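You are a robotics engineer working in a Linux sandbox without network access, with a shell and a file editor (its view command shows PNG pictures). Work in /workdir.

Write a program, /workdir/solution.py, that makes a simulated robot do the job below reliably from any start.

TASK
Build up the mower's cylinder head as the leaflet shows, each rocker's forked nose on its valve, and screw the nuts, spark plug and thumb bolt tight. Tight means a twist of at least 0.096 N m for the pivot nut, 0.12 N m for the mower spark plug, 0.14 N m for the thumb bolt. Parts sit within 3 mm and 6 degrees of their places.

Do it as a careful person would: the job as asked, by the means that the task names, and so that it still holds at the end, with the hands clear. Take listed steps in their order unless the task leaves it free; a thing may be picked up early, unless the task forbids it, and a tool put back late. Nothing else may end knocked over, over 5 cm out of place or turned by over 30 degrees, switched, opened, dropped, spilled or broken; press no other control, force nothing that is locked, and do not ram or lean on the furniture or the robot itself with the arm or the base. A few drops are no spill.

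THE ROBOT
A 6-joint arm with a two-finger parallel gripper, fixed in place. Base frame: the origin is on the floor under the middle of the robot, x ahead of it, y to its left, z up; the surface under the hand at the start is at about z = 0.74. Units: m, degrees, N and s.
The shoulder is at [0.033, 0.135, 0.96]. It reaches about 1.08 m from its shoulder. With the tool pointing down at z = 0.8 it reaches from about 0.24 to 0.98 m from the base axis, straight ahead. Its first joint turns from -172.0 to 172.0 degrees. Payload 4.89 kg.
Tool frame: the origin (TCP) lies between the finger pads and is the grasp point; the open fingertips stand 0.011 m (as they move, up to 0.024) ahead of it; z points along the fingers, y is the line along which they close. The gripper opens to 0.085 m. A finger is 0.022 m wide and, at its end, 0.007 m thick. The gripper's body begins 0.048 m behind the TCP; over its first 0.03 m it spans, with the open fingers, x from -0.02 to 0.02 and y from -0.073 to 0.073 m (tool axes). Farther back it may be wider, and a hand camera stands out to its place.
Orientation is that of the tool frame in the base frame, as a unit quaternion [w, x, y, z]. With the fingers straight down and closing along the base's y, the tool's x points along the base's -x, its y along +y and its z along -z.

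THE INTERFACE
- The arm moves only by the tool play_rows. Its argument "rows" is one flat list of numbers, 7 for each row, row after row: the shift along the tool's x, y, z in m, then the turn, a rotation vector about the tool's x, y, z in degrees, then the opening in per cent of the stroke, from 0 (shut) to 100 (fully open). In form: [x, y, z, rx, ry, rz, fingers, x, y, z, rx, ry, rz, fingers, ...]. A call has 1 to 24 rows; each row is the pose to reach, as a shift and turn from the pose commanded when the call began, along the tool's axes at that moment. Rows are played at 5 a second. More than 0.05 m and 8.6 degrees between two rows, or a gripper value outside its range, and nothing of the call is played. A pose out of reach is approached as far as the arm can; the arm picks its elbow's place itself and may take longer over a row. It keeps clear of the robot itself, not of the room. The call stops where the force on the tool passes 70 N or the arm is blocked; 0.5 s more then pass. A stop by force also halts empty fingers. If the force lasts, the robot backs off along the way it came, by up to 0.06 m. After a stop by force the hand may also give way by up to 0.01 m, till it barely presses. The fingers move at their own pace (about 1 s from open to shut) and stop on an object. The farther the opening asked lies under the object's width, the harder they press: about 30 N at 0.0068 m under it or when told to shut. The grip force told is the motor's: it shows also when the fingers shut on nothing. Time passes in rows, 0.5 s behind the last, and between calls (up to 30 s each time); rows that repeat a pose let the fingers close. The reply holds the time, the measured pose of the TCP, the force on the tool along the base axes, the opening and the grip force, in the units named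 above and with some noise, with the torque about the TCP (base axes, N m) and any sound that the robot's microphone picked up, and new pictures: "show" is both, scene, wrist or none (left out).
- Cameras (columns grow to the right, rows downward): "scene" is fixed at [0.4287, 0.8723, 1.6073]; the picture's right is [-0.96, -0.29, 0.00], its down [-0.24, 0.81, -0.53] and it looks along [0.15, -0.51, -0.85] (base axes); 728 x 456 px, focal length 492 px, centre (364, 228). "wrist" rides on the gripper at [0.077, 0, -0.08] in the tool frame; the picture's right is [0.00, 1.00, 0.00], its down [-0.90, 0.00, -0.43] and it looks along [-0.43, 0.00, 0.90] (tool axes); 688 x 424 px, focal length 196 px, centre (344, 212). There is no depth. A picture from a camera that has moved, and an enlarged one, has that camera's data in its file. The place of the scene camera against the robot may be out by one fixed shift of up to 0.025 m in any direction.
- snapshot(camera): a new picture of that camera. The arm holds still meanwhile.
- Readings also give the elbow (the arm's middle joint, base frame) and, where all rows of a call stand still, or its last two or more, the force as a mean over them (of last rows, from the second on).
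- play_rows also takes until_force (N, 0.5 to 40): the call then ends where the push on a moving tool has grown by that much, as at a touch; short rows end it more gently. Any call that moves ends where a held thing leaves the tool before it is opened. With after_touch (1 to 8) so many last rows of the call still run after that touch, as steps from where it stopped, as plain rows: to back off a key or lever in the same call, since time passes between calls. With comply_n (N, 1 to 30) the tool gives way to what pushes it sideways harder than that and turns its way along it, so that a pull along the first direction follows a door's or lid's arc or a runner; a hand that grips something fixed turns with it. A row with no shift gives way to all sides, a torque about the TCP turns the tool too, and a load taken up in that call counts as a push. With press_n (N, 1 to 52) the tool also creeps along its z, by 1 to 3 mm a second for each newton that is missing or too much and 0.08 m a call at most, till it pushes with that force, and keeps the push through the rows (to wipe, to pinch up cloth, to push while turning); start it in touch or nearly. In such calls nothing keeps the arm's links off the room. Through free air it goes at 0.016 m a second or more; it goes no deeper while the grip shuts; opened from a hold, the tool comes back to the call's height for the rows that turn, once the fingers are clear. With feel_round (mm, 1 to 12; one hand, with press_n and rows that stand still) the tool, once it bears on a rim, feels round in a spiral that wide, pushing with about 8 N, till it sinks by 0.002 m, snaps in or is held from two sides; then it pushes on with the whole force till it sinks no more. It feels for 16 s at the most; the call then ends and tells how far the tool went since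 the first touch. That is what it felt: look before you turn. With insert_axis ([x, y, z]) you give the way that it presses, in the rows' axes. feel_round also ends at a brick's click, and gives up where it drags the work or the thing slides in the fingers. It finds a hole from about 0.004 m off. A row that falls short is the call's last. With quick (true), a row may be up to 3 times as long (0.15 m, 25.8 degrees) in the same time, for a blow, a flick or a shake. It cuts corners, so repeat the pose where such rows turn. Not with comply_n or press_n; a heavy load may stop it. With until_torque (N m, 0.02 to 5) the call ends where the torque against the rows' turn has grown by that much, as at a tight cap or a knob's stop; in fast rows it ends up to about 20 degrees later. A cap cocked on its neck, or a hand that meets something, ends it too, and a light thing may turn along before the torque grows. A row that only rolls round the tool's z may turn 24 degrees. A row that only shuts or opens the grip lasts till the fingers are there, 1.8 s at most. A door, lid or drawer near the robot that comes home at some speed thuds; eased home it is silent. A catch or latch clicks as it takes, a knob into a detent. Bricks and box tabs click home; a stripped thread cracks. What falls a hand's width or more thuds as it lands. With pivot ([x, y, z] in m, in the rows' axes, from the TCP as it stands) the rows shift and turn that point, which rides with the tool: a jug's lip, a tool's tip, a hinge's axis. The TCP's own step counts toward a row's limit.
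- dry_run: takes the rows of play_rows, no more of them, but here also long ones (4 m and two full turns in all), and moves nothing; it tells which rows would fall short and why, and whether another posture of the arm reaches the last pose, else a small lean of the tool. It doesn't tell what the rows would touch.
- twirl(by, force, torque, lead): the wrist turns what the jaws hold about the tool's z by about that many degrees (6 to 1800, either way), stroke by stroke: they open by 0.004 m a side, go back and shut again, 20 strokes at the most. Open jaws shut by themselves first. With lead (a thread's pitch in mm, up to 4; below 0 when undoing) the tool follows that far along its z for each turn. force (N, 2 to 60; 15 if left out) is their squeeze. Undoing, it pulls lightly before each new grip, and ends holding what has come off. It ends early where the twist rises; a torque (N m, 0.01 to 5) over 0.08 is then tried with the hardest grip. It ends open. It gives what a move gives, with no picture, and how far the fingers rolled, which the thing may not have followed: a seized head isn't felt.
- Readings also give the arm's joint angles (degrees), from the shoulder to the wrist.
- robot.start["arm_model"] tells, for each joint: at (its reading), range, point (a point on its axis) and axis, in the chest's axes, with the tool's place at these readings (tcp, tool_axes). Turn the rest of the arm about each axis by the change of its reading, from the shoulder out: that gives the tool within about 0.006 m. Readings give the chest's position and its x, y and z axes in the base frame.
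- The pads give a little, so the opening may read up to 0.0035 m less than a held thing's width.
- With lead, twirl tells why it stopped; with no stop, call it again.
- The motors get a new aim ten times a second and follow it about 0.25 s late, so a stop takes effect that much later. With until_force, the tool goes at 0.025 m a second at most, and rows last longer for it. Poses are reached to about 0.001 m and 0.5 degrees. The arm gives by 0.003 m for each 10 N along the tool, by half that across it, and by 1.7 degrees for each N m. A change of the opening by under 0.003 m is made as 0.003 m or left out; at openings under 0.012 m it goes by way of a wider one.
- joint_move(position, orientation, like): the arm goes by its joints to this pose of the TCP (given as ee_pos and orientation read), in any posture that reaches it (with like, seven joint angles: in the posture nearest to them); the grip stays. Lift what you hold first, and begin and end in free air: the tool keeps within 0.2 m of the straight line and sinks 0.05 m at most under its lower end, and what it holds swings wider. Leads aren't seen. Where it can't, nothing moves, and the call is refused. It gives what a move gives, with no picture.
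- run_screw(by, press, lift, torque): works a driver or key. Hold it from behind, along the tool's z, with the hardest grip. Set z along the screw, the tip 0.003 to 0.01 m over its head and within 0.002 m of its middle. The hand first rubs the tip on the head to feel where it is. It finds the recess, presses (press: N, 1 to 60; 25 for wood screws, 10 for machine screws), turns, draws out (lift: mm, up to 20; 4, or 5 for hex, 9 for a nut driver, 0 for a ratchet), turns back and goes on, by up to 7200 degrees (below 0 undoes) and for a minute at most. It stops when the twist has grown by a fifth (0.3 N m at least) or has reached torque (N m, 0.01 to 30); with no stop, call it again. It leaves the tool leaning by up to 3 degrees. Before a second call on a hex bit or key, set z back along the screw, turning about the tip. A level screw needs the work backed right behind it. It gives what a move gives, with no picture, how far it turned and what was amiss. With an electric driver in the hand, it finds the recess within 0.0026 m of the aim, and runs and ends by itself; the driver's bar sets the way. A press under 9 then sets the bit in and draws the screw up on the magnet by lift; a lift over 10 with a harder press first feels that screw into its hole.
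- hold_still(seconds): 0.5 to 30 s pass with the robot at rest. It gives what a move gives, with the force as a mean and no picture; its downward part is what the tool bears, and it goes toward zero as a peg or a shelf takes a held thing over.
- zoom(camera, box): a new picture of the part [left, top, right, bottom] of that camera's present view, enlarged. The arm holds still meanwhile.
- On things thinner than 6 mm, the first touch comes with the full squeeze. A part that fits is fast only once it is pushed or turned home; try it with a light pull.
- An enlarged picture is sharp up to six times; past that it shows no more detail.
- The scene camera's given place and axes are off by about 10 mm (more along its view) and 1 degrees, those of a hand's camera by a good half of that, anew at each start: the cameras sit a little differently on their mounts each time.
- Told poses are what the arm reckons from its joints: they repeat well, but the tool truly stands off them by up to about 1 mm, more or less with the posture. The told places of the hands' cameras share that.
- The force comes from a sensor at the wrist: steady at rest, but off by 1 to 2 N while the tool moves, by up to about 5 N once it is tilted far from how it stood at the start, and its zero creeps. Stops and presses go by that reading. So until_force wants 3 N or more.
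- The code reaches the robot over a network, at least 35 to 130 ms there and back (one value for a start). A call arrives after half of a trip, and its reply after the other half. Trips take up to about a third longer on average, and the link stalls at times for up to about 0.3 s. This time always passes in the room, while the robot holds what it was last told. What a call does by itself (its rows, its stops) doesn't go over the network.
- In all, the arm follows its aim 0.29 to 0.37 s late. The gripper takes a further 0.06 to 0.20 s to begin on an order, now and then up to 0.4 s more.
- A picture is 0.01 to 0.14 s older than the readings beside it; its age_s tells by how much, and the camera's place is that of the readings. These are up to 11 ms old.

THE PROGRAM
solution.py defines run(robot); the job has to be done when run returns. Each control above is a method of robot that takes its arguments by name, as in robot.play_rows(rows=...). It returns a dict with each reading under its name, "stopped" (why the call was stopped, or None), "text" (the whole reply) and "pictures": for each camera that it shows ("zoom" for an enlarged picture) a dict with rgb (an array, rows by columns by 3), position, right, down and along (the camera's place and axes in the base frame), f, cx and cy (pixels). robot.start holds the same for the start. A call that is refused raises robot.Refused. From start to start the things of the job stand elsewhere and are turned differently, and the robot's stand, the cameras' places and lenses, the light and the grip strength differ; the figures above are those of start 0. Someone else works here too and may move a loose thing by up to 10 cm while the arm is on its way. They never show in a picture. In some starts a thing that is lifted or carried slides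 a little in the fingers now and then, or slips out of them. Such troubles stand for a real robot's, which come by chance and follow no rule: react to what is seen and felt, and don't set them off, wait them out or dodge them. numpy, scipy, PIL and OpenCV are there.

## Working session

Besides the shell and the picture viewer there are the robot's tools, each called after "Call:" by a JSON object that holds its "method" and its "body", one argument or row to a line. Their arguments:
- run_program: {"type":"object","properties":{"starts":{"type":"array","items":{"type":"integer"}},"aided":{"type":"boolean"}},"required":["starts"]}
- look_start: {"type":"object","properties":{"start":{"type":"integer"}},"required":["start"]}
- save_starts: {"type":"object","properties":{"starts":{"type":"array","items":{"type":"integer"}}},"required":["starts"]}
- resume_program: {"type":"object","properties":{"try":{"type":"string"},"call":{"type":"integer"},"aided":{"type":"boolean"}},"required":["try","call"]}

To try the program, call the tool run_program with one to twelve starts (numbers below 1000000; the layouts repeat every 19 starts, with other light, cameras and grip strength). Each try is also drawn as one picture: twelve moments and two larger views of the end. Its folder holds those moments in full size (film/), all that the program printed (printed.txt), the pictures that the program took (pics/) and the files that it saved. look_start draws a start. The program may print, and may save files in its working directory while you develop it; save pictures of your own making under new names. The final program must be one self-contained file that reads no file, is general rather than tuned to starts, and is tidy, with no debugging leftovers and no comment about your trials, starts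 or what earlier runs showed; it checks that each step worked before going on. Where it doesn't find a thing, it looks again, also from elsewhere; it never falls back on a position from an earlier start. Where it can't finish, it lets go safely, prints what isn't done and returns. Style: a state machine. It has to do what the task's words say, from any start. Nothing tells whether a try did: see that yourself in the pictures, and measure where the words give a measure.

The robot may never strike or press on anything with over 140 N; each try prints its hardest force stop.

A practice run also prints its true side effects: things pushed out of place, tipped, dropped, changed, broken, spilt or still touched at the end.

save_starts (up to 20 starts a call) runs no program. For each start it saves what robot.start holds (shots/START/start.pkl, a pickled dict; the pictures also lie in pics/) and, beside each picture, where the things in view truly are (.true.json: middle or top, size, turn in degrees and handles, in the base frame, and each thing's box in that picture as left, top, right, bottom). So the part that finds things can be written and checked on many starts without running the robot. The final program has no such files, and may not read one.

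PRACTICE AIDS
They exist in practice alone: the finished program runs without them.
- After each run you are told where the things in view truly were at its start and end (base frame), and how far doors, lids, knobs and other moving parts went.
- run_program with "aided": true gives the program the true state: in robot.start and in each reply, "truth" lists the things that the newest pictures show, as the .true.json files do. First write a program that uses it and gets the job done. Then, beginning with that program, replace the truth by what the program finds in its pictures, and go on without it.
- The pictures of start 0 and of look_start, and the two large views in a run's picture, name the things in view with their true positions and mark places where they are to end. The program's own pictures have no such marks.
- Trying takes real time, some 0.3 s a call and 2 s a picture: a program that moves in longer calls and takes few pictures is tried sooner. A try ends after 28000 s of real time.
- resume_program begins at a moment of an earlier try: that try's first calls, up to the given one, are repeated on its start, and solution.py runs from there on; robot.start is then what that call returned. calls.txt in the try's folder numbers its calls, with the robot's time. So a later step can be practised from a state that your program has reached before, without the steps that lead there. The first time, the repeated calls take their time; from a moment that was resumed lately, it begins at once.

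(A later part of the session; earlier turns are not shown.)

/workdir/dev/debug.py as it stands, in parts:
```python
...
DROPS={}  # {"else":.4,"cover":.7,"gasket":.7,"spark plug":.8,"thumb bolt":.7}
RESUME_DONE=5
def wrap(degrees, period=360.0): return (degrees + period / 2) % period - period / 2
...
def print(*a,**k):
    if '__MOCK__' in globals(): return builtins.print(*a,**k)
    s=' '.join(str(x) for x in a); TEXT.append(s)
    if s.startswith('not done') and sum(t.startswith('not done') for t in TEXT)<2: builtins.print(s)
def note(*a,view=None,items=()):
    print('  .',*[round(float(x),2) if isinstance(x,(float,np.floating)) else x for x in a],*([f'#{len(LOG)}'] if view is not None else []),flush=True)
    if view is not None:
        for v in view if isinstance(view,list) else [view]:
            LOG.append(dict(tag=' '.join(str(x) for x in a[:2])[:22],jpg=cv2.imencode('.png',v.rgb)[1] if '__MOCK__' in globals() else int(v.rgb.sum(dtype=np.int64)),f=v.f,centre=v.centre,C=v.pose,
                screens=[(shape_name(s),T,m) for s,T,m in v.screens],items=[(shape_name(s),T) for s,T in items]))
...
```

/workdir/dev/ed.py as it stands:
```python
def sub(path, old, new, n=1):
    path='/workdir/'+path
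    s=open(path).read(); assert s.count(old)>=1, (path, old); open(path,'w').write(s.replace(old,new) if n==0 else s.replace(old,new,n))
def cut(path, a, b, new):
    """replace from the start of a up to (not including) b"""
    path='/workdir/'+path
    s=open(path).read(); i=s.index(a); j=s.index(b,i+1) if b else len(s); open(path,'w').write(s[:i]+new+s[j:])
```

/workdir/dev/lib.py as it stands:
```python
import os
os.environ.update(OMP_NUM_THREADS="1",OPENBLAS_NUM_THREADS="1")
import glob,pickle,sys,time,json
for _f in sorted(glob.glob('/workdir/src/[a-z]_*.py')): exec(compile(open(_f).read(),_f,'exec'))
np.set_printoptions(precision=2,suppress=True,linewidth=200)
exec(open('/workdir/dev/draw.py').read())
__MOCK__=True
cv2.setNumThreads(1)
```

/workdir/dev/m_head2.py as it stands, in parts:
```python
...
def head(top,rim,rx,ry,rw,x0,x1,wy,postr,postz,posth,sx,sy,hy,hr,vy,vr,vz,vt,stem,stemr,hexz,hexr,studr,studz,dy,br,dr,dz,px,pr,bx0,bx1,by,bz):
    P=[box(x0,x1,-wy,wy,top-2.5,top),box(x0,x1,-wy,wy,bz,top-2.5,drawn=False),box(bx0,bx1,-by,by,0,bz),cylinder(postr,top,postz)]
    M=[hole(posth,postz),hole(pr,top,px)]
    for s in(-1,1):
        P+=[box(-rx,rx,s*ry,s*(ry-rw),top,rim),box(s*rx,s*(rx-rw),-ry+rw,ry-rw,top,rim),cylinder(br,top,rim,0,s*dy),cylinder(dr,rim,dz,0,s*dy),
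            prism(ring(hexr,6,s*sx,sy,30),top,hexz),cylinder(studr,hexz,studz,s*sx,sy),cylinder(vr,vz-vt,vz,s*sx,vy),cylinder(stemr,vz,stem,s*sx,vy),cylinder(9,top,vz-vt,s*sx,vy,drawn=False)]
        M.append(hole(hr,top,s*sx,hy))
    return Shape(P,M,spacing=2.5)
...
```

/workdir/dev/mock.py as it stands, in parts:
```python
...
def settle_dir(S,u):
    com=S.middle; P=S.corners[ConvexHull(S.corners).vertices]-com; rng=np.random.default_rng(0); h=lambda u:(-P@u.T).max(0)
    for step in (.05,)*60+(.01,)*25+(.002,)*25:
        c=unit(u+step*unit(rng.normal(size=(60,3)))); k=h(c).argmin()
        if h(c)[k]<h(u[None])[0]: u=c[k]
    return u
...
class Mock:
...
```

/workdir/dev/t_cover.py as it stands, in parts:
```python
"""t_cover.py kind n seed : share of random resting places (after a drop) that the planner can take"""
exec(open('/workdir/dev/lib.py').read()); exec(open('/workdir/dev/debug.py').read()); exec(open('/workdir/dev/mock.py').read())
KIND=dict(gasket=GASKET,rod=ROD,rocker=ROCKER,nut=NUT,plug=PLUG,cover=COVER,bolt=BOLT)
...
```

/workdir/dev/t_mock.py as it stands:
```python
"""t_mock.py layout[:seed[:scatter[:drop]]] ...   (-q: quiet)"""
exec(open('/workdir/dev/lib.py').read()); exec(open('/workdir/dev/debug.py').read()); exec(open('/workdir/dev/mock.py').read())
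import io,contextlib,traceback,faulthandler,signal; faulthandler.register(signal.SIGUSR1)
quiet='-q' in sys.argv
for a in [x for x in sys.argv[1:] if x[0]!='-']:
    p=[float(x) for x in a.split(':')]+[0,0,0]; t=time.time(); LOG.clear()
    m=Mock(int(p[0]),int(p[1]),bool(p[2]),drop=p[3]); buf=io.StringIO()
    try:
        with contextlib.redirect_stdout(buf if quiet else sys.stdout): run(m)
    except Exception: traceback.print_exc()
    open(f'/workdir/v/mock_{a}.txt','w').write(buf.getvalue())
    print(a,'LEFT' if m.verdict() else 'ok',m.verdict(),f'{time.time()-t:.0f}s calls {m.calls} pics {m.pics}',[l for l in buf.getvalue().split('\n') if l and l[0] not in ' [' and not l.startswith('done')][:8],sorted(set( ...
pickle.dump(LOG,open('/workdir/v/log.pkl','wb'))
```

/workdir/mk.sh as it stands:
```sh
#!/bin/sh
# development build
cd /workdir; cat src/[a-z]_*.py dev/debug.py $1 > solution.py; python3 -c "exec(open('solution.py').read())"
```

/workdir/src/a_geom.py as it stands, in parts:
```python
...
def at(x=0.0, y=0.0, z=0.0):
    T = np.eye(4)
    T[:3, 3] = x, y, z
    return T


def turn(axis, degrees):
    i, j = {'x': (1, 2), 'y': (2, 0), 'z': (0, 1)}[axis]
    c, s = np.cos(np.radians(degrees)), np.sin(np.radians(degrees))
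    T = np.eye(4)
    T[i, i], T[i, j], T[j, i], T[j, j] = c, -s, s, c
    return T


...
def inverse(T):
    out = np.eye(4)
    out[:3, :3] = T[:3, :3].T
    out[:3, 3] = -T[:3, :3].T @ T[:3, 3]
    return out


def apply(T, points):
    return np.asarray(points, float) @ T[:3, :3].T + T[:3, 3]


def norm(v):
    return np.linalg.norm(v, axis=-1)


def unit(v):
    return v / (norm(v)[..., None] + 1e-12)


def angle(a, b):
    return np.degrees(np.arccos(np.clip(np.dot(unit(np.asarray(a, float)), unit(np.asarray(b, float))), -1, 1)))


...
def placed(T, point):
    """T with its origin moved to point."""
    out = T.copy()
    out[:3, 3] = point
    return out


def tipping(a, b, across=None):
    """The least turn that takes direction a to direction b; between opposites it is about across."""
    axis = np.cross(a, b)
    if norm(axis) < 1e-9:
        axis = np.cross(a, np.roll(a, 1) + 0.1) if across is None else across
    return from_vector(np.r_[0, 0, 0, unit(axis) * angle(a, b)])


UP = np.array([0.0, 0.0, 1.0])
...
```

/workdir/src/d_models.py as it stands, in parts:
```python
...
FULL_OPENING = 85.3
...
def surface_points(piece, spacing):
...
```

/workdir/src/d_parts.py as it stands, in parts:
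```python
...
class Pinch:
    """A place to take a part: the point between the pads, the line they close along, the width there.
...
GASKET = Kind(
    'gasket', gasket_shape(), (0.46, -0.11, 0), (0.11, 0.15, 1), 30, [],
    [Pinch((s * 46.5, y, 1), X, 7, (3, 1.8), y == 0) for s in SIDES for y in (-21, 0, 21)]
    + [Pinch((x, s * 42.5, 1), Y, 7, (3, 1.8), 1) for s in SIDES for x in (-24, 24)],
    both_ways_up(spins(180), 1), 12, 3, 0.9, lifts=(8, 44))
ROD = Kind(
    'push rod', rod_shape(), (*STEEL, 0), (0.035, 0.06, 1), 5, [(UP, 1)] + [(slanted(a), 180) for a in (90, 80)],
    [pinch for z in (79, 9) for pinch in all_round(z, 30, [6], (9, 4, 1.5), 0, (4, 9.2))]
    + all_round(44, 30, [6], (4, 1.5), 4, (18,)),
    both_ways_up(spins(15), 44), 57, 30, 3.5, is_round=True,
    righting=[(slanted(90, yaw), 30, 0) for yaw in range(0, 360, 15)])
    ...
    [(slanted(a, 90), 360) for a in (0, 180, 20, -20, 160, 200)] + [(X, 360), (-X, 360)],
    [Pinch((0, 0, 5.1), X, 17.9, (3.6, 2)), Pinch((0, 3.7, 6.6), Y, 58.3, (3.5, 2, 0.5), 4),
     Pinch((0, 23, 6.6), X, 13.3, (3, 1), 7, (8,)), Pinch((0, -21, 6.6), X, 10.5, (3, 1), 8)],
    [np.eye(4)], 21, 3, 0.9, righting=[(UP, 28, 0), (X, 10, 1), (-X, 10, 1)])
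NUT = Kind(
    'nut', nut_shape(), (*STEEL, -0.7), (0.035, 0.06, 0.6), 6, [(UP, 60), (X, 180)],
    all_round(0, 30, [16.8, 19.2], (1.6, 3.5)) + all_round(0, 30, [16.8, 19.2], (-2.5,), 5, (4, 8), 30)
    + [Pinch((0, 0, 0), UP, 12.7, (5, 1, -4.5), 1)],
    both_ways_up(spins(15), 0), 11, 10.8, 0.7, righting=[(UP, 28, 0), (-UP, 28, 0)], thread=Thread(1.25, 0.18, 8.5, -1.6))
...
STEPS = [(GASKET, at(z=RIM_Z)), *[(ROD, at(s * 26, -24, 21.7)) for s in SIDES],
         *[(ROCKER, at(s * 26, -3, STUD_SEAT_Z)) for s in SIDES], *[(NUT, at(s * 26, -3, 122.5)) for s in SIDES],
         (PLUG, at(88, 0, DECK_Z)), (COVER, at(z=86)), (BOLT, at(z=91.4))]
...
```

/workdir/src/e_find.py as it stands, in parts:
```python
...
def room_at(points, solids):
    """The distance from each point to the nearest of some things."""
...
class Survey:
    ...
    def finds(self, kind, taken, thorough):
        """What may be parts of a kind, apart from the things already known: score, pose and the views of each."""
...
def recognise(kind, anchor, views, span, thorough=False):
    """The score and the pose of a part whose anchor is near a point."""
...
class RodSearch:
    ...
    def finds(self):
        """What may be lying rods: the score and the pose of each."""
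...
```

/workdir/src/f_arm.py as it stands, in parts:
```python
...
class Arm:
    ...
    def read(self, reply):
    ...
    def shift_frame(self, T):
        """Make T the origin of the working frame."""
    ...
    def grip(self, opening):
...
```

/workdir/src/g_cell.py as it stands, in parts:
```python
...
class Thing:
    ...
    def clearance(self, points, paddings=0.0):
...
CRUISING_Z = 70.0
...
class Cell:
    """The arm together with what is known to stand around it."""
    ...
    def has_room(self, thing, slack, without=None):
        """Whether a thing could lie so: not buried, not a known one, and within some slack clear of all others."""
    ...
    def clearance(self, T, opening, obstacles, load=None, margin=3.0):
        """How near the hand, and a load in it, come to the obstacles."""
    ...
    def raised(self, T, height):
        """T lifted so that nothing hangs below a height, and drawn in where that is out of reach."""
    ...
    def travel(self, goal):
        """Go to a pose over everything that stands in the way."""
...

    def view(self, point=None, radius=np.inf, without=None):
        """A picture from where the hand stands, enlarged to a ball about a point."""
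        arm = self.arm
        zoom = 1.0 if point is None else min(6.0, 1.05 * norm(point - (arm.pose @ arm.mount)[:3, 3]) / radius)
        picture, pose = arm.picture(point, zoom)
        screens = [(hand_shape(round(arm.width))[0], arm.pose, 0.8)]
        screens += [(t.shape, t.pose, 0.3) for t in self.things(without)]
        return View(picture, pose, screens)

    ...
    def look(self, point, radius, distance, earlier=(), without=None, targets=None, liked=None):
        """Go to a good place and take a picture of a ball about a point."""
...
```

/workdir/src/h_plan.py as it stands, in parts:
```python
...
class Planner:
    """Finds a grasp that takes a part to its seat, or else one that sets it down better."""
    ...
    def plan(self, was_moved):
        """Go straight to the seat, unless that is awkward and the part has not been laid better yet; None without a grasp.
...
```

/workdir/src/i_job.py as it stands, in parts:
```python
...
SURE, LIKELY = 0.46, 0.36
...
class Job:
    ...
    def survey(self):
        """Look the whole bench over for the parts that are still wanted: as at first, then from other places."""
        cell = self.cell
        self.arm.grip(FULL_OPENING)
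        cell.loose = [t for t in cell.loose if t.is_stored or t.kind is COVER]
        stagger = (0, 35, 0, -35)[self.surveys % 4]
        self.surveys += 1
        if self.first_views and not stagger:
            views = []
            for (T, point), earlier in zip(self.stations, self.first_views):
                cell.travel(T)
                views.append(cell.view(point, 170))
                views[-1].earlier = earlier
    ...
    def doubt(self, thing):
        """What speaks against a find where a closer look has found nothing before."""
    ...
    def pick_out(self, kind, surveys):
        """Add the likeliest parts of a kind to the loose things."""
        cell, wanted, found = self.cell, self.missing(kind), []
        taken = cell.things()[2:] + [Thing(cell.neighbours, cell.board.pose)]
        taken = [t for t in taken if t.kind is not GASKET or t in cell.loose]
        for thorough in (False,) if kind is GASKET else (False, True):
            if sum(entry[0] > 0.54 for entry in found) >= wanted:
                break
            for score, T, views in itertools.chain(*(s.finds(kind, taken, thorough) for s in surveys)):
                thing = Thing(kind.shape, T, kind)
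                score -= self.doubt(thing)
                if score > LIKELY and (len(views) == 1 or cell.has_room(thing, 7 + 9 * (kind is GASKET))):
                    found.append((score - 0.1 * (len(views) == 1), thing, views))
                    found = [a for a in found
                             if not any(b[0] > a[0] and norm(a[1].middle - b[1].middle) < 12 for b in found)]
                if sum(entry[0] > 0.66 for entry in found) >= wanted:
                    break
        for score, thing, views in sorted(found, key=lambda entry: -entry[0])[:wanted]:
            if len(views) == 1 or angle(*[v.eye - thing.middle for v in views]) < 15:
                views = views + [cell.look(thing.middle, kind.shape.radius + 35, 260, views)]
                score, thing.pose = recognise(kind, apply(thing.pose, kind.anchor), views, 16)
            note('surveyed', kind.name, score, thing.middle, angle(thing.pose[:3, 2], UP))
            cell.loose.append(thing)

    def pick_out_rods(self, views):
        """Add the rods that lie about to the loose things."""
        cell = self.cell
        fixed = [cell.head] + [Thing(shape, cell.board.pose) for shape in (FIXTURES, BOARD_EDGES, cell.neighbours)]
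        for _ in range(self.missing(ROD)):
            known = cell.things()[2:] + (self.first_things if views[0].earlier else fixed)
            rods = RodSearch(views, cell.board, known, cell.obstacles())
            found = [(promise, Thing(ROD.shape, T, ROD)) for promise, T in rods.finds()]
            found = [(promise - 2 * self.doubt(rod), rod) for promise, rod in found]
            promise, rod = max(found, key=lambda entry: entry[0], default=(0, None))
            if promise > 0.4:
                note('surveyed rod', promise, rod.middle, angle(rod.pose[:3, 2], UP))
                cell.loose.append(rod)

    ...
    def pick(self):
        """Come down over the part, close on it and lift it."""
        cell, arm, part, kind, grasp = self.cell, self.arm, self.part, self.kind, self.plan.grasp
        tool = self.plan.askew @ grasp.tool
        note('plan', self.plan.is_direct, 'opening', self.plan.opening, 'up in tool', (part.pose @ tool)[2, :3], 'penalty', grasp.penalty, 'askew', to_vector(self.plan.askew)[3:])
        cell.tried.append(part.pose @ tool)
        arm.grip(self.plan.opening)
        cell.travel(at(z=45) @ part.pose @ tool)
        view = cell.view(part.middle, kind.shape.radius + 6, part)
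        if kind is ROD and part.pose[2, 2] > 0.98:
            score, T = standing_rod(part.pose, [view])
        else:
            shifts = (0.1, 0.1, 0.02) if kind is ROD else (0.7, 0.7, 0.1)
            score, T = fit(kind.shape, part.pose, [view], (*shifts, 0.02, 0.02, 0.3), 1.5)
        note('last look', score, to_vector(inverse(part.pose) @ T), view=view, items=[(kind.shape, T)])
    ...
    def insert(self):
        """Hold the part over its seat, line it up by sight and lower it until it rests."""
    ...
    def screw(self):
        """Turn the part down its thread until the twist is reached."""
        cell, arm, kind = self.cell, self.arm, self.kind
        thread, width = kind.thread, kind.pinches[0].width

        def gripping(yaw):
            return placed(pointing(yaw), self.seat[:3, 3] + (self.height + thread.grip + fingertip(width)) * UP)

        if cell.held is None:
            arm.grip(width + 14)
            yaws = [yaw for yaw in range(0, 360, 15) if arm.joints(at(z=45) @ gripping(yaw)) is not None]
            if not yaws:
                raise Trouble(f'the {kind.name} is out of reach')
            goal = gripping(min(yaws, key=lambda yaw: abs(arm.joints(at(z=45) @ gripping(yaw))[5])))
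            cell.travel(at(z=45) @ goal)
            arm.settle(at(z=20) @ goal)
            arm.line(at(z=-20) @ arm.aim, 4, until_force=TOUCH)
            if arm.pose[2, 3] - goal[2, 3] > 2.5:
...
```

View /workdir/v/a.png

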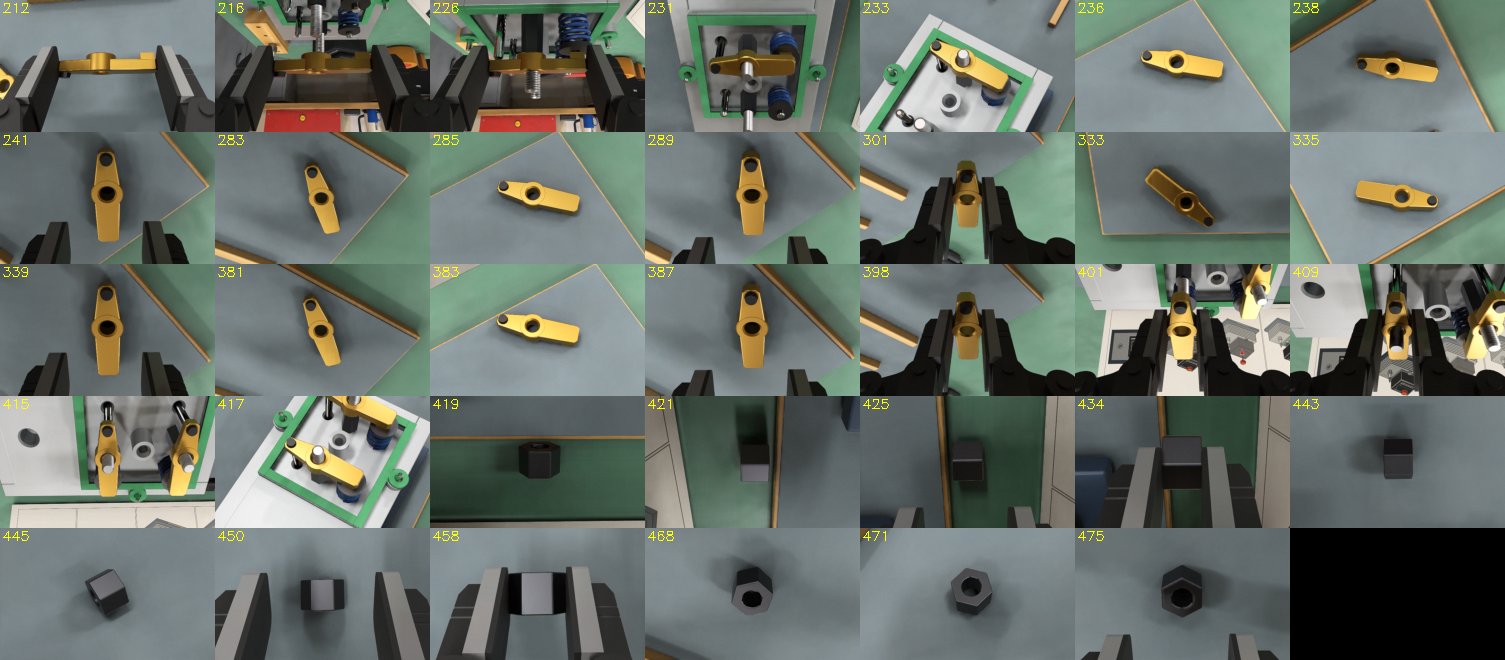

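```bash
cd /workdir; cat > /tmp/e5.py <<'EOF'
import sys; sys.path.insert(0,'/workdir/dev')
from ed import *
sub('src/g_cell.py','''    def view(self, point=None''','''    def spread(self, opening):
        """Open or close the empty fingers; higher up, if they would sweep into something here."""
        arm, obstacles = self.arm, self.obstacles()
        widths = np.linspace(arm.opening, opening, 5)
        places = [arm.aim] + [self.raised(arm.aim, height) for height in CRUISING_Z + np.array([0, 40, 80, 120])]
        place = next((T for T in places if all(self.clearance(T, w, obstacles, margin=0) > 5 for w in widths)), places[-1])
        if place is not arm.aim:
            self.travel(place)
        arm.grip(opening)

    def view(self, point=None''')
sub('src/i_job.py','''        self.arm.grip(FULL_OPENING)
        cell.loose = [t for t in cell.loose if t.is_stored or''','''        cell.spread(FULL_OPENING)
        cell.loose = [t for t in cell.loose if t.is_stored or''')
sub('src/i_job.py','''            self.arm.grip(FULL_OPENING)
        for _ in range(2):''','''            cell.spread(FULL_OPENING)
        for _ in range(2):''')
sub('src/i_job.py','arm.grip(self.plan.opening)','cell.spread(self.plan.opening)')
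sub('src/i_job.py','arm.grip(width + 14)','cell.spread(width + 14)')
cut('src/i_job.py','''        for thorough in (False,) if kind is GASKET''','''    def pick_out_rods''','''
        def has_enough(least):
            return sum(score > least for score, _ in found) >= wanted

        for thorough in (False,) if kind is GASKET else (False, True):
            if has_enough(0.54):
                break
            for score, T, views in itertools.chain(*(s.finds(kind, taken, thorough) for s in surveys)):
                thing = Thing(kind.shape, T, kind)
                score -= self.doubt(thing)
                is_new = all(score > other_score or norm(thing.middle - other.middle) > 12 for other_score, other in found)
                if score > LIKELY and is_new and not has_enough(score) and angle(*[views[k].eye - thing.middle for k in (0, -1)]) < 15:
                    score = self.second_look(thing, views) - self.doubt(thing)
                if score > LIKELY and cell.has_room(thing, 7 + 9 * (kind is GASKET)):
                    found.append((score, thing))
                    found = [a for a in found
                             if not any(b[0] > a[0] and norm(a[1].middle - b[1].middle) < 12 for b in found)]
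                if has_enough(0.66):
                    break
        for score, thing in sorted(found, key=lambda entry: -entry[0])[:wanted]:
            note('surveyed', kind.name, score, thing.middle, angle(thing.pose[:3, 2], UP))
            cell.loose.append(thing)

    def second_look(self, thing, views):
        """Look at a find from another side, mend its pose and tell its score."""
        kind = thing.kind
        try:
            views = views + [self.cell.look(thing.middle, kind.shape.radius + 35, 260, views)]
        except Trouble:
            return 0.0
        score, thing.pose = recognise(kind, apply(thing.pose, kind.anchor), views, 16)
        note('second look', kind.name, score, thing.middle)
        return score

''')
sub('src/i_job.py','''                if score > LIKELY and is_new and not has_enough(score) and angle(*[views[k].eye - thing.middle for k in (0, -1)]) < 15:
''','''                is_one_sided = angle(views[0].eye - thing.middle, views[-1].eye - thing.middle) < 15
                if score <= LIKELY or has_enough(score) or not is_new:
                    continue
                if is_one_sided:
''')
sub('src/d_parts.py','''Pinch((0, 3.7, 6.6), Y, 58.3, (3.5, 2, 0.5), 4),
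     Pinch((0, 23, 6.6), X, 13.3, (3, 1), 7, (8,)), Pinch((0, -21, 6.6), X, 10.5, (3, 1), 8)],''','''Pinch((0, 3.7, 6.6), Y, 58.3, (3.5, 2), 4),
     Pinch((0, 23, 6.6), X, 13.3, (3, 1), 7, (8,)), Pinch((0, -21, 6.6), X, 10.5, (3, 1), 8),
     Pinch((0, 0, 5.1), UP, 10.2, (4, 0, -3), 5, (8,)), Pinch((0, 27, 4.8), UP, 9.6, (3, 0, -2), 6, (4, 9)),
     Pinch((0, -21, 8.1), UP, 8.9, (2.5, 0.5), 7, (4, 8)), Pinch((0, 3.7, 6.6), Y, 58.3, (0.5,), 11)],''')
EOF
python3 /tmp/e5.py; cat dev/t_cover.py
```

```text
"""t_cover.py kind n seed : share of random resting places (after a drop) that the planner can take"""
exec(open('/workdir/dev/lib.py').read()); exec(open('/workdir/dev/debug.py').read()); exec(open('/workdir/dev/mock.py').read())
KIND=dict(gasket=GASKET,rod=ROD,rocker=ROCKER,nut=NUT,plug=PLUG,cover=COVER,bolt=BOLT)
def case(name,rng):
    kind=KIND[name]
    while True:
        L=int(rng.integers(19)); m=Mock(L); cell=Cell(m); cell.arm.shift_frame(m.B)
        cell.loose=[Thing(KIND[b.name].shape,inverse(m.B)@b.T,KIND[b.name]) for b in m.bodies]
        k=int(rng.choice([i for i,s in enumerate(STEPS) if s[0] is kind]))
        for kd,seat in STEPS[:k+1]:
            part=min([t for t in cell.loose if t.kind is kd],key=lambda t:norm(t.middle-(cell.head.pose@seat)[:3,3])); cell.loose.remove(part)
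        cell.seated=STEPS[:k]; seat=cell.head.pose@seat; obs=cell.obstacles()
        S=kind.shape; pts=np.vstack([surface_points(p,3) for p in S.pieces])
        for _ in range(30):
            f=np.clip(rng.uniform(-.3,1.3),0,1); p=(1-f)*part.middle+f*seat[:3,3]+np.r_[rng.normal(size=2)*35,0]
            u=settle_dir(S,unit(rng.normal(size=3)+(0,0,3*(name in('cover','gasket'))))); R=turn('z',rng.uniform(0,360))@tipping(u,UP)
            zs=np.arange(200,-14,-.5); col=np.c_[np.tile(p[:2],(len(zs),1)),zs]; floor=zs[np.argmax(room_at(col,obs)<=0)]
            if floor>85 and floor<140: floor=78
            T=placed(R,p)@at(*-S.middle); T=at(z=floor+.6-apply(T,pts)[:,2].min())@T
            for r in (0,2,4,7,10,14,19,25,32,40):
                ok=[U for U in [at(r*np.cos(a),r*np.sin(a))@T for a in rng.permutation(12 if r else 1)*np.pi/6] if room_at(apply(U,pts),obs).min()>-.1 and room_at(np.r_[apply(U,S.middle)[:2],floor-1][None],obs)[0]<=0]
                if ok:
                    th=Thing(S,ok[0],kind); cell.loose.append(th); return L,cell,th,seat,floor
if __name__=='__main__' and 't_cover' in sys.argv[0]:
    name,n,seed=sys.argv[1],int(sys.argv[2]),int(sys.argv[3]); bad=[]; t0=time.time()
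    for i in range(n):
        L,cell,part,seat,floor=case(name,np.random.default_rng((seed,i)))
        if not Planner(cell,part,seat).plan(False):
            res=''
            near=sorted((round(t.clearance(apply(part.pose,part.shape.points))),t.kind.name if t.kind else 'head' if t is cell.head else 'fix') for t in cell.things(part)[1:]+[Thing(FIXTURES,cell.board.pose)])
            bad.append(f'{i}:L{L} h{apply(inverse(cell.head.pose),part.middle).round().astype(int).tolist()} {angle(part.pose[:3,2],UP):.0f} {[x for x in near if x[0]<12][:3]} {res}'.replace("'",'').replace(', ',','))
    print(name,len(bad),'of',n,f'{time.time()-t0:.0f}s'); print('   '+'\n   '.join(bad))
```

```bash
cd /workdir; cat > dev/t_rim.py <<'EOF'
"""t_rim.py kind n seed: coverage inside the rim, as is and with loose rockers / rods taken away"""
exec(open('/workdir/dev/t_cover.py').read())
def rim_case(kind,rng):
    m=Mock(int(rng.choice([2,4,5,6,10,12]))); cell=Cell(m); cell.arm.shift_frame(m.B); cell.loose=[]
    k=int(rng.choice([i for i,s in enumerate(STEPS) if s[0] is kind])); cell.seated=STEPS[:k]; obs=cell.obstacles()
    S=kind.shape; pts=np.vstack([surface_points(p,3) for p in S.pieces])
    while True:
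        u=settle_dir(S,unit(rng.normal(size=3)))
        for _ in range(400):
            R=turn('z',rng.uniform(0,360))@tipping(u,UP); p=np.r_[rng.uniform(-44,44),rng.uniform(-40,40),0]
            T=cell.head.pose@placed(R,p)@at(*-S.middle); T=at(z=78.3-apply(T,pts)[:,2].min())@T
            if room_at(apply(T,pts),obs).min()>-.1: th=Thing(S,T,kind); cell.loose.append(th); return cell,th,k
if 't_rim' in sys.argv[0]:
    kind=KIND[sys.argv[1]]; tot=np.zeros(3); n=int(sys.argv[2]); t0=time.time()
    for i in range(n):
        cell,part,k=rim_case(kind,np.random.default_rng((int(sys.argv[3]),i))); seat=cell.head.pose@STEPS[k][1]; res=[]
        fixed_side=[s for s in STEPS[:k] if s[0] is NUT]
        for level in range(3):
            def keep(s): return s[0] in(GASKET,NUT) or any(np.sign(f[1][0,3])==np.sign(s[1][0,3]) for f in fixed_side) or (s[0] is ROD and level<2) or level==0
            cell.seated=[s for s in STEPS[:k] if keep(s)]
            pl=res[-1] if res and res[-1] else Planner(cell,part,seat).plan(False); res.append(pl)
        tot+=[bool(r) for r in res]; pl=next((r for r in res if r),None)
        print(i,k,apply(inverse(cell.head.pose),part.middle).round(),round(angle(part.pose[:3,2],UP)),[int(bool(r)) for r in res],pl and (pl.grasp.width,round(pl.grasp.penalty,1),pl.opening),flush=True)
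    print(tot/n,time.time()-t0)
EOF
(timeout 560 python3 dev/t_rim.py nut 24 1 > /tmp/r1.txt 2>&1 &); timeout 560 python3 dev/t_rim.py rocker 24 1 > /tmp/r2.txt 2>&1; sleep 20; cat /tmp/r1.txt /tmp/r2.txt
```

```text
0 6 [-7. 26. 85.] 180 [0, 0, 0] None
1 5 [  8. -23.  87.] 90 [1, 1, 1] (12.7, 2.4, 19.7)
2 5 [ 14. -24.  87.] 90 [0, 0, 1] (12.7, 3.4, 26.7)
3 5 [  9. -22.  87.] 90 [0, 0, 1] (12.7, 3.4, 26.7)
4 5 [  4. -17.  87.] 90 [0, 0, 1] (12.7, 3.4, 19.7)
5 5 [10. 24. 87.] 90 [0, 0, 0] None
6 5 [ 2. 27. 87.] 90 [0, 0, 0] None
7 5 [-14. -27.  87.] 90 [0, 1, 1] (19.2, 2.5, 26.2)
0 4 [ 11. -17.  87.] 90 [1, 1, 1] (8.9, 9.7, 22.9)
1 3 [-12. -29.  87.] 90 [1, 1, 1] (10.2, 8.4, 17.2)
2 3 [ 16. -10.  87.] 90 [1, 1, 1] (9.6, 9.7, 16.6)
3 3 [  7. -28.  87.] 90 [1, 1, 1] (9.6, 9.7, 23.6)
4 3 [ 11. -16.  87.] 90 [1, 1, 1] (8.9, 9.7, 22.9)
5 3 [ 13. -30.  87.] 90 [1, 1, 1] (8.9, 7.7, 22.9)
6 3 [  0. -33.  87.] 90 [1, 1, 1] (10.2, 6.4, 17.2)
7 3 [-14.   9.  87.] 90 [1, 1, 1] (58.3, 12.0, 72.3)
8 4 [ 11. -20.  87.] 90 [1, 1, 1] (8.9, 9.7, 22.9)
9 4 [-10. -22.  87.] 90 [1, 1, 1] (58.3, 4.7, 72.3)
10 4 [12.  6. 87.] 90 [1, 1, 1] (58.3, 5.7, 72.3)
11 3 [-9. 10. 87.] 90 [1, 1, 1] (58.3, 5.7, 65.3)
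12 4 [-13. -22.  87.] 90 [1, 1, 1] (10.2, 6.4, 17.2)
13 4 [ -5.  29. 107.] 90 [1, 1, 1] (17.9, 0.7, 31.9)
14 4 [-14. -15.  87.] 90 [1, 1, 1] (9.6, 9.7, 16.6)
15 4 [ 11. -16.  87.] 90 [1, 1, 1] (8.9, 9.7, 22.9)
16 3 [ 12. -18.  87.] 90 [1, 1, 1] (9.6, 9.7, 16.6)
17 4 [ -9. -20.  87.] 90 [1, 1, 1] (10.2, 8.4, 17.2)
18 3 [  6. -27.  87.] 90 [1, 1, 1] (58.3, 5.0, 72.3)
19 3 [ -4. -25.  87.] 90 [1, 1, 1] (58.3, 5.0, 72.3)
20 4 [-13. -31.  87.] 90 [1, 1, 1] (8.9, 8.7, 22.9)
21 4 [ -6. -26.  87.] 90 [1, 1, 1] (58.3, 5.7, 72.3)
22 3 [  9. -13.  87.] 90 [1, 1, 1] (8.9, 9.7, 22.9)
23 4 [-14. -32.  87.] 90 [1, 1, 1] (10.2, 6.4, 17.2)
[1. 1. 1.] 182.11210942268372
```

```bash
cd /workdir; cat > dev/p2c.py <<'EOF'
"""p2c.py run pic... : call numbers of pictures"""
import glob,os,sys
d='/workdir/runs/'+sys.argv[1]
z=[c for c in (l.split() for l in open(d+'/calls.txt')) if c[3] in('zoom','snapshot')]
fs=sorted(glob.glob(d+'/pics/*.json'),key=lambda f:int(os.path.basename(f).split('_')[0]))[2:]
for c,f in zip(z,fs):
    if os.path.basename(f).split('_')[0] in sys.argv[2:]: print(os.path.basename(f),c)
EOF
python3 dev/p2c.py 022_start233 245 254 256 259; sed -i 's/^RESUME_DONE=5/RESUME_DONE=4/' dev/debug.py; sh mk.sh; sed -n 212,226p runs/022_start233/calls.txt
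```

```text
245_zoom.json ['212', '358.1', 's', 'zoom']
254_zoom.json ['220', '370.0', 's', 'zoom']
256_zoom.json ['222', '373.1', 's', 'zoom']
259_zoom.json ['225', '378.7', 's', 'zoom']
212 358.1 s zoom
213 361.4 s play_rows
214 362.2 s play_rows
215 363.6 s play_rows
216 364.9 s play_rows
217 366.2 s play_rows
218 367.5 s play_rows
219 369.9 s play_rows
220 370.0 s zoom
221 373.1 s play_rows
222 373.1 s zoom
223 374.2 s play_rows
224 378.6 s play_rows
225 378.7 s zoom
226 380.9 s play_rows
```

```bash
cd /workdir && ls && cat mk.sh && cat dev/debug.py | head -80 && wc -l src/*.py
```

```text
dev
mk.sh
mkfinal.py
pics
runs
shots
solution.py
src
start0
tools
v
#!/bin/sh
# development build
cd /workdir; cat src/[a-z]_*.py dev/debug.py $1 > solution.py; python3 -c "exec(open('solution.py').read())"


# ---- development only
import pickle, time
np.set_printoptions(precision=2,suppress=True,linewidth=200)
DROPS={}  # {"else":.4,"cover":.7,"gasket":.7,"spark plug":.8,"thumb bolt":.7}
RESUME_DONE=4
def wrap(degrees, period=360.0): return (degrees + period / 2) % period - period / 2
LOG=[]; TEXT=[]
import builtins
def print(*a,**k):
    if '__MOCK__' in globals(): return builtins.print(*a,**k)
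    s=' '.join(str(x) for x in a); TEXT.append(s)
    if s.startswith('not done') and sum(t.startswith('not done') for t in TEXT)<2: builtins.print(s)
def note(*a,view=None,items=()):
    print('  .',*[round(float(x),2) if isinstance(x,(float,np.floating)) else x for x in a],*([f'#{len(LOG)}'] if view is not None else []),flush=True)
    if view is not None:
        for v in view if isinstance(view,list) else [view]:
            LOG.append(dict(tag=' '.join(str(x) for x in a[:2])[:22],jpg=cv2.imencode('.png',v.rgb)[1] if '__MOCK__' in globals() else int(v.rgb.sum(dtype=np.int64)),f=v.f,centre=v.centre,C=v.pose,
                screens=[(shape_name(s),T,m) for s,T,m in v.screens],items=[(shape_name(s),T) for s,T in items]))
def shape_name(s):
    for k in('GASKET','ROD','ROCKER','NUT','PLUG','COVER','BOLT'):
        if globals()[k].shape is s: return k+'.shape'
    if s is HEAD: return 'HEAD'
    if s is BOARD: return 'BOARD'
    return f'hand_shape({round(2*np.abs(s.pieces[0].corners[:,1]).min())})[0]'
USUAL={"joints allow a turn about the tool's z of",'stopped','text','time','ee_pos','orientation','force','mean force','wrist_torque','width','grip_force','joint angles','elbow','chest position','chest axes','pictures','truth'}
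def note_reply(r):
    odd={k:v for k,v in r.items() if k not in USUAL and 'stopped in row' not in k}
    if odd or r['stopped'] and 'touch' not in r['stopped'] and 'grown' not in r['stopped']: print('  ! t',r['time'],r['stopped'],odd)
def note_trouble(e):
    import traceback
    if isinstance(e,ValueError): print(traceback.format_exc())
TRUTH={}
NAMES={'gasket':'gasket','push rod':'push rod','rocker':'rocker','nut':'nut','spark plug':'plug','cover':'valve cover','thumb bolt':'bolt'}
def note_truth(job,kind,T):
    tr=[t for t in TRUTH.get('last',[]) if NAMES[kind.name] in t['name']]
    if tr:
        F=job.arm.frame; mid=apply(T,kind.shape.middle); t=min(tr,key=lambda t:norm(apply(inverse(F),1000*np.array(t['centre']))-mid))
        note('    truth - mine',(apply(inverse(F),1000*np.array(t['centre']))-mid).round(1),'tilt',t['tilt'],round(angle(T[:3,2],UP)),'yaw',round(wrap(t['yaw']-heading((F@T)[:3,0]))))
class Spy:
    def __init__(s,r): s.r=r
    def __getattr__(s,n):
        f=getattr(s.r,n)
        if n not in('zoom','snapshot'): return f
        def g(**k):
            r=f(**k); TRUTH['last']=r.get('truth') or []; return r
        return g
def run(robot):
    resumed=robot.start.get('time',0)>5
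    if resumed:
        robot.start['pictures']={**robot.snapshot(camera='wrist')['pictures'],**robot.snapshot(camera='scene')['pictures']}
    job=Job(Spy(robot))
    if resumed: job.cell.seated=STEPS[:RESUME_DONE]; job.steps=STEPS[RESUME_DONE:]; DROPS.update({k:0 for k in DROPS})
    for name in('find_bench','survey','choose','locate','pick','set_down','insert','find_head','sight_rod','screw','check','recover','finish'):
        def wrap_state(f,name=name):
            def g():
                if name in('choose','recover','finish','survey'): print(f'[{name}]',job.steps[0][0].name if job.steps else '',flush=True)
                return f()
            g.__name__=name; return g
        setattr(job,name,wrap_state(getattr(job,name)))
    if DROPS:
        rng=np.random.default_rng(int(robot.start['pictures']['scene']['rgb'].sum())); arm=job.arm; play=arm.play; seen=set()
        def play2(poses,**o):
            n=len(job.steps)
            if job.cell.held is not None and len(poses)>6 and not o and n not in seen:
                seen.add(n)
                if rng.random()<DROPS.get(job.kind.name,DROPS['else']):
                    k=int(rng.integers(1,len(poses)-2)); play(poses[:max(k-2,1)]); arm.opening=min(85,arm.width+16); play(poses[max(k-2,1):k+2])
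                    print('  DROPPED',job.kind.name,apply(inverse(job.cell.head.pose)@arm.pose,job.cell.held.middle).round()); raise Trouble('test drop')
            return play(poses,**o)
        arm.play=play2
        choose=job.choose
        def choose2():
            if job.effort>(16 if resumed else 26) and job.steps: print('GAVE UP',job.kind.name); job.steps.pop(0); job.effort=0
            return choose()
        choose2.__name__='choose'; job.choose=choose2
    try: job.run()
    finally:
        if '__MOCK__' not in globals(): pickle.dump(LOG,open('log.pkl','wb')); open('notes.txt','w').write('\n'.join(TEXT)+'\n')
   201 src/a_geom.py
    50 src/b_kin.py
   220 src/c_vision.py
   146 src/d_models.py
   113 src/d_parts.py
   289 src/e_find.py
   105 src/f_arm.py
   193 src/g_cell.py
   219 src/h_plan.py
   632 src/i_job.py
  2168 total
```

```bash
cd /workdir; cat mkfinal.py; cat dev/n.sh; cat dev/pm.sh
```

```text
"""final build: the sources without the development notes"""
import glob,re,ast,collections
s=''.join(open(f).read() for f in sorted(glob.glob('/workdir/src/[a-z]_*.py')))
s=''.join(l for l in s.splitlines(True) if not re.match(r'\s*note(_reply|_truth|_trouble)?\(',l))
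assert 'note' not in s
tree=ast.parse(s); uses=collections.Counter()
for n in ast.walk(tree):
    if isinstance(n,ast.Name) and isinstance(n.ctx,ast.Load): uses[n.id]+=1
    if isinstance(n,ast.Attribute) and isinstance(n.ctx,ast.Load): uses[n.attr]+=1
names=set()
for n in ast.walk(tree):
    if isinstance(n,(ast.FunctionDef,ast.ClassDef)): names.add(n.name)
    if isinstance(n,ast.Name) and isinstance(n.ctx,ast.Store): names.add(n.id)
    if isinstance(n,ast.Attribute) and isinstance(n.ctx,ast.Store): names.add(n.attr)
    if isinstance(n,ast.alias): names.add(n.asname or n.name)
    if isinstance(n,ast.arg): names.add(n.arg)
print('unused:',sorted(n for n in names if not uses[n] and n not in('run','_','__init__')))
print('long lines:',[(i+1,len(l)) for i,l in enumerate(s.split('\n')) if len(l)>130]); print(len(s.split('\n')),'lines')
exec(compile(s,'solution.py','exec'),{}); open('/workdir/solution.py','w').write(s)
#!/bin/sh
# n.sh run from-pattern [count] [extra exclusion]
awk -v pat="$2" '$0~pat{p=1} p' /workdir/runs/$1/notes.txt | grep -v "still moving\|surveyed\|force on the tool changed${4:+\\|$4}" | sed "s/'stopped': //; s/the twist at the wrist rose to the //; s/  */ /g; s/-0\. /0 /g; s/\[ /[/g" | cut -c1-170 | head -${3:-40}
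#!/bin/sh
# pm.sh spec... : mocks, two at a time, each with a time limit
cd /workdir; printf '%s\n' "$@" | xargs -P2 -I{} sh -c 'timeout 420 python3 dev/t_mock.py {} -q 2>&1 | cut -c1-520 | tail -6 || echo {} TIMEOUT'
```

Call:
{"method": "resume_program", "body": {
  "try": "022_start233",
  "call": 222,
  "aided": true
}}

```text
start 233: the program ran to its end; ended at 2089 s after 597 calls; force stops 0; side effects: none; picture: runs/024_start233/film.png
truly, at the start (base frame, m): cover gasket middle [0.727, 0.55, 0.762], turned -90.0 degrees; push rod middle [0.604, 0.135, 0.799], turned -90.0 degrees; rocker arm middle [0.616, 0.544, 0.758], turned -72.0 degrees; push rod middle [0.604, 0.089, 0.799], turned -90.0 degrees; rocker arm middle [0.737, 0.65, 0.758], turned -143.0 degrees; valve cover middle [0.731, 0.036, 0.784], turned -140.0 degrees; pivot nut middle [0.584, 0.315, 0.758], turned 98.0 degrees; pivot nut middle [0.599, 0.254, 0.758], turned 101.0 degrees; mower spark plug middle [0.602, 0.035, 0.806], turned -90.0 degrees; thumb bolt middle [0.586, -0.08, 0.756], turned -58.0 degrees; mower cylinder head middle [0.727, 0.292, 0.815], turned -90.0 degrees; engine board middle [0.692, 0.3, 0.761], turned -90.0 degrees
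truly, at the end (base frame, m): cover gasket middle [0.728, 0.32, 0.837], turned -90.0 degrees; valve cover middle [0.728, 0.32, 0.87], turned 90.0 degrees; mower spark plug middle [0.727, 0.232, 0.855], turned 57.0 degrees; thumb bolt middle [0.727, 0.32, 0.882], turned 68.0 degrees; mower cylinder head middle [0.727, 0.292, 0.815], turned -90.0 degrees; engine leaflet middle [0.981, 0.296, 0.873], turned -92.0 degrees; engine board middle [0.692, 0.3, 0.761], turned -90.0 degrees
```

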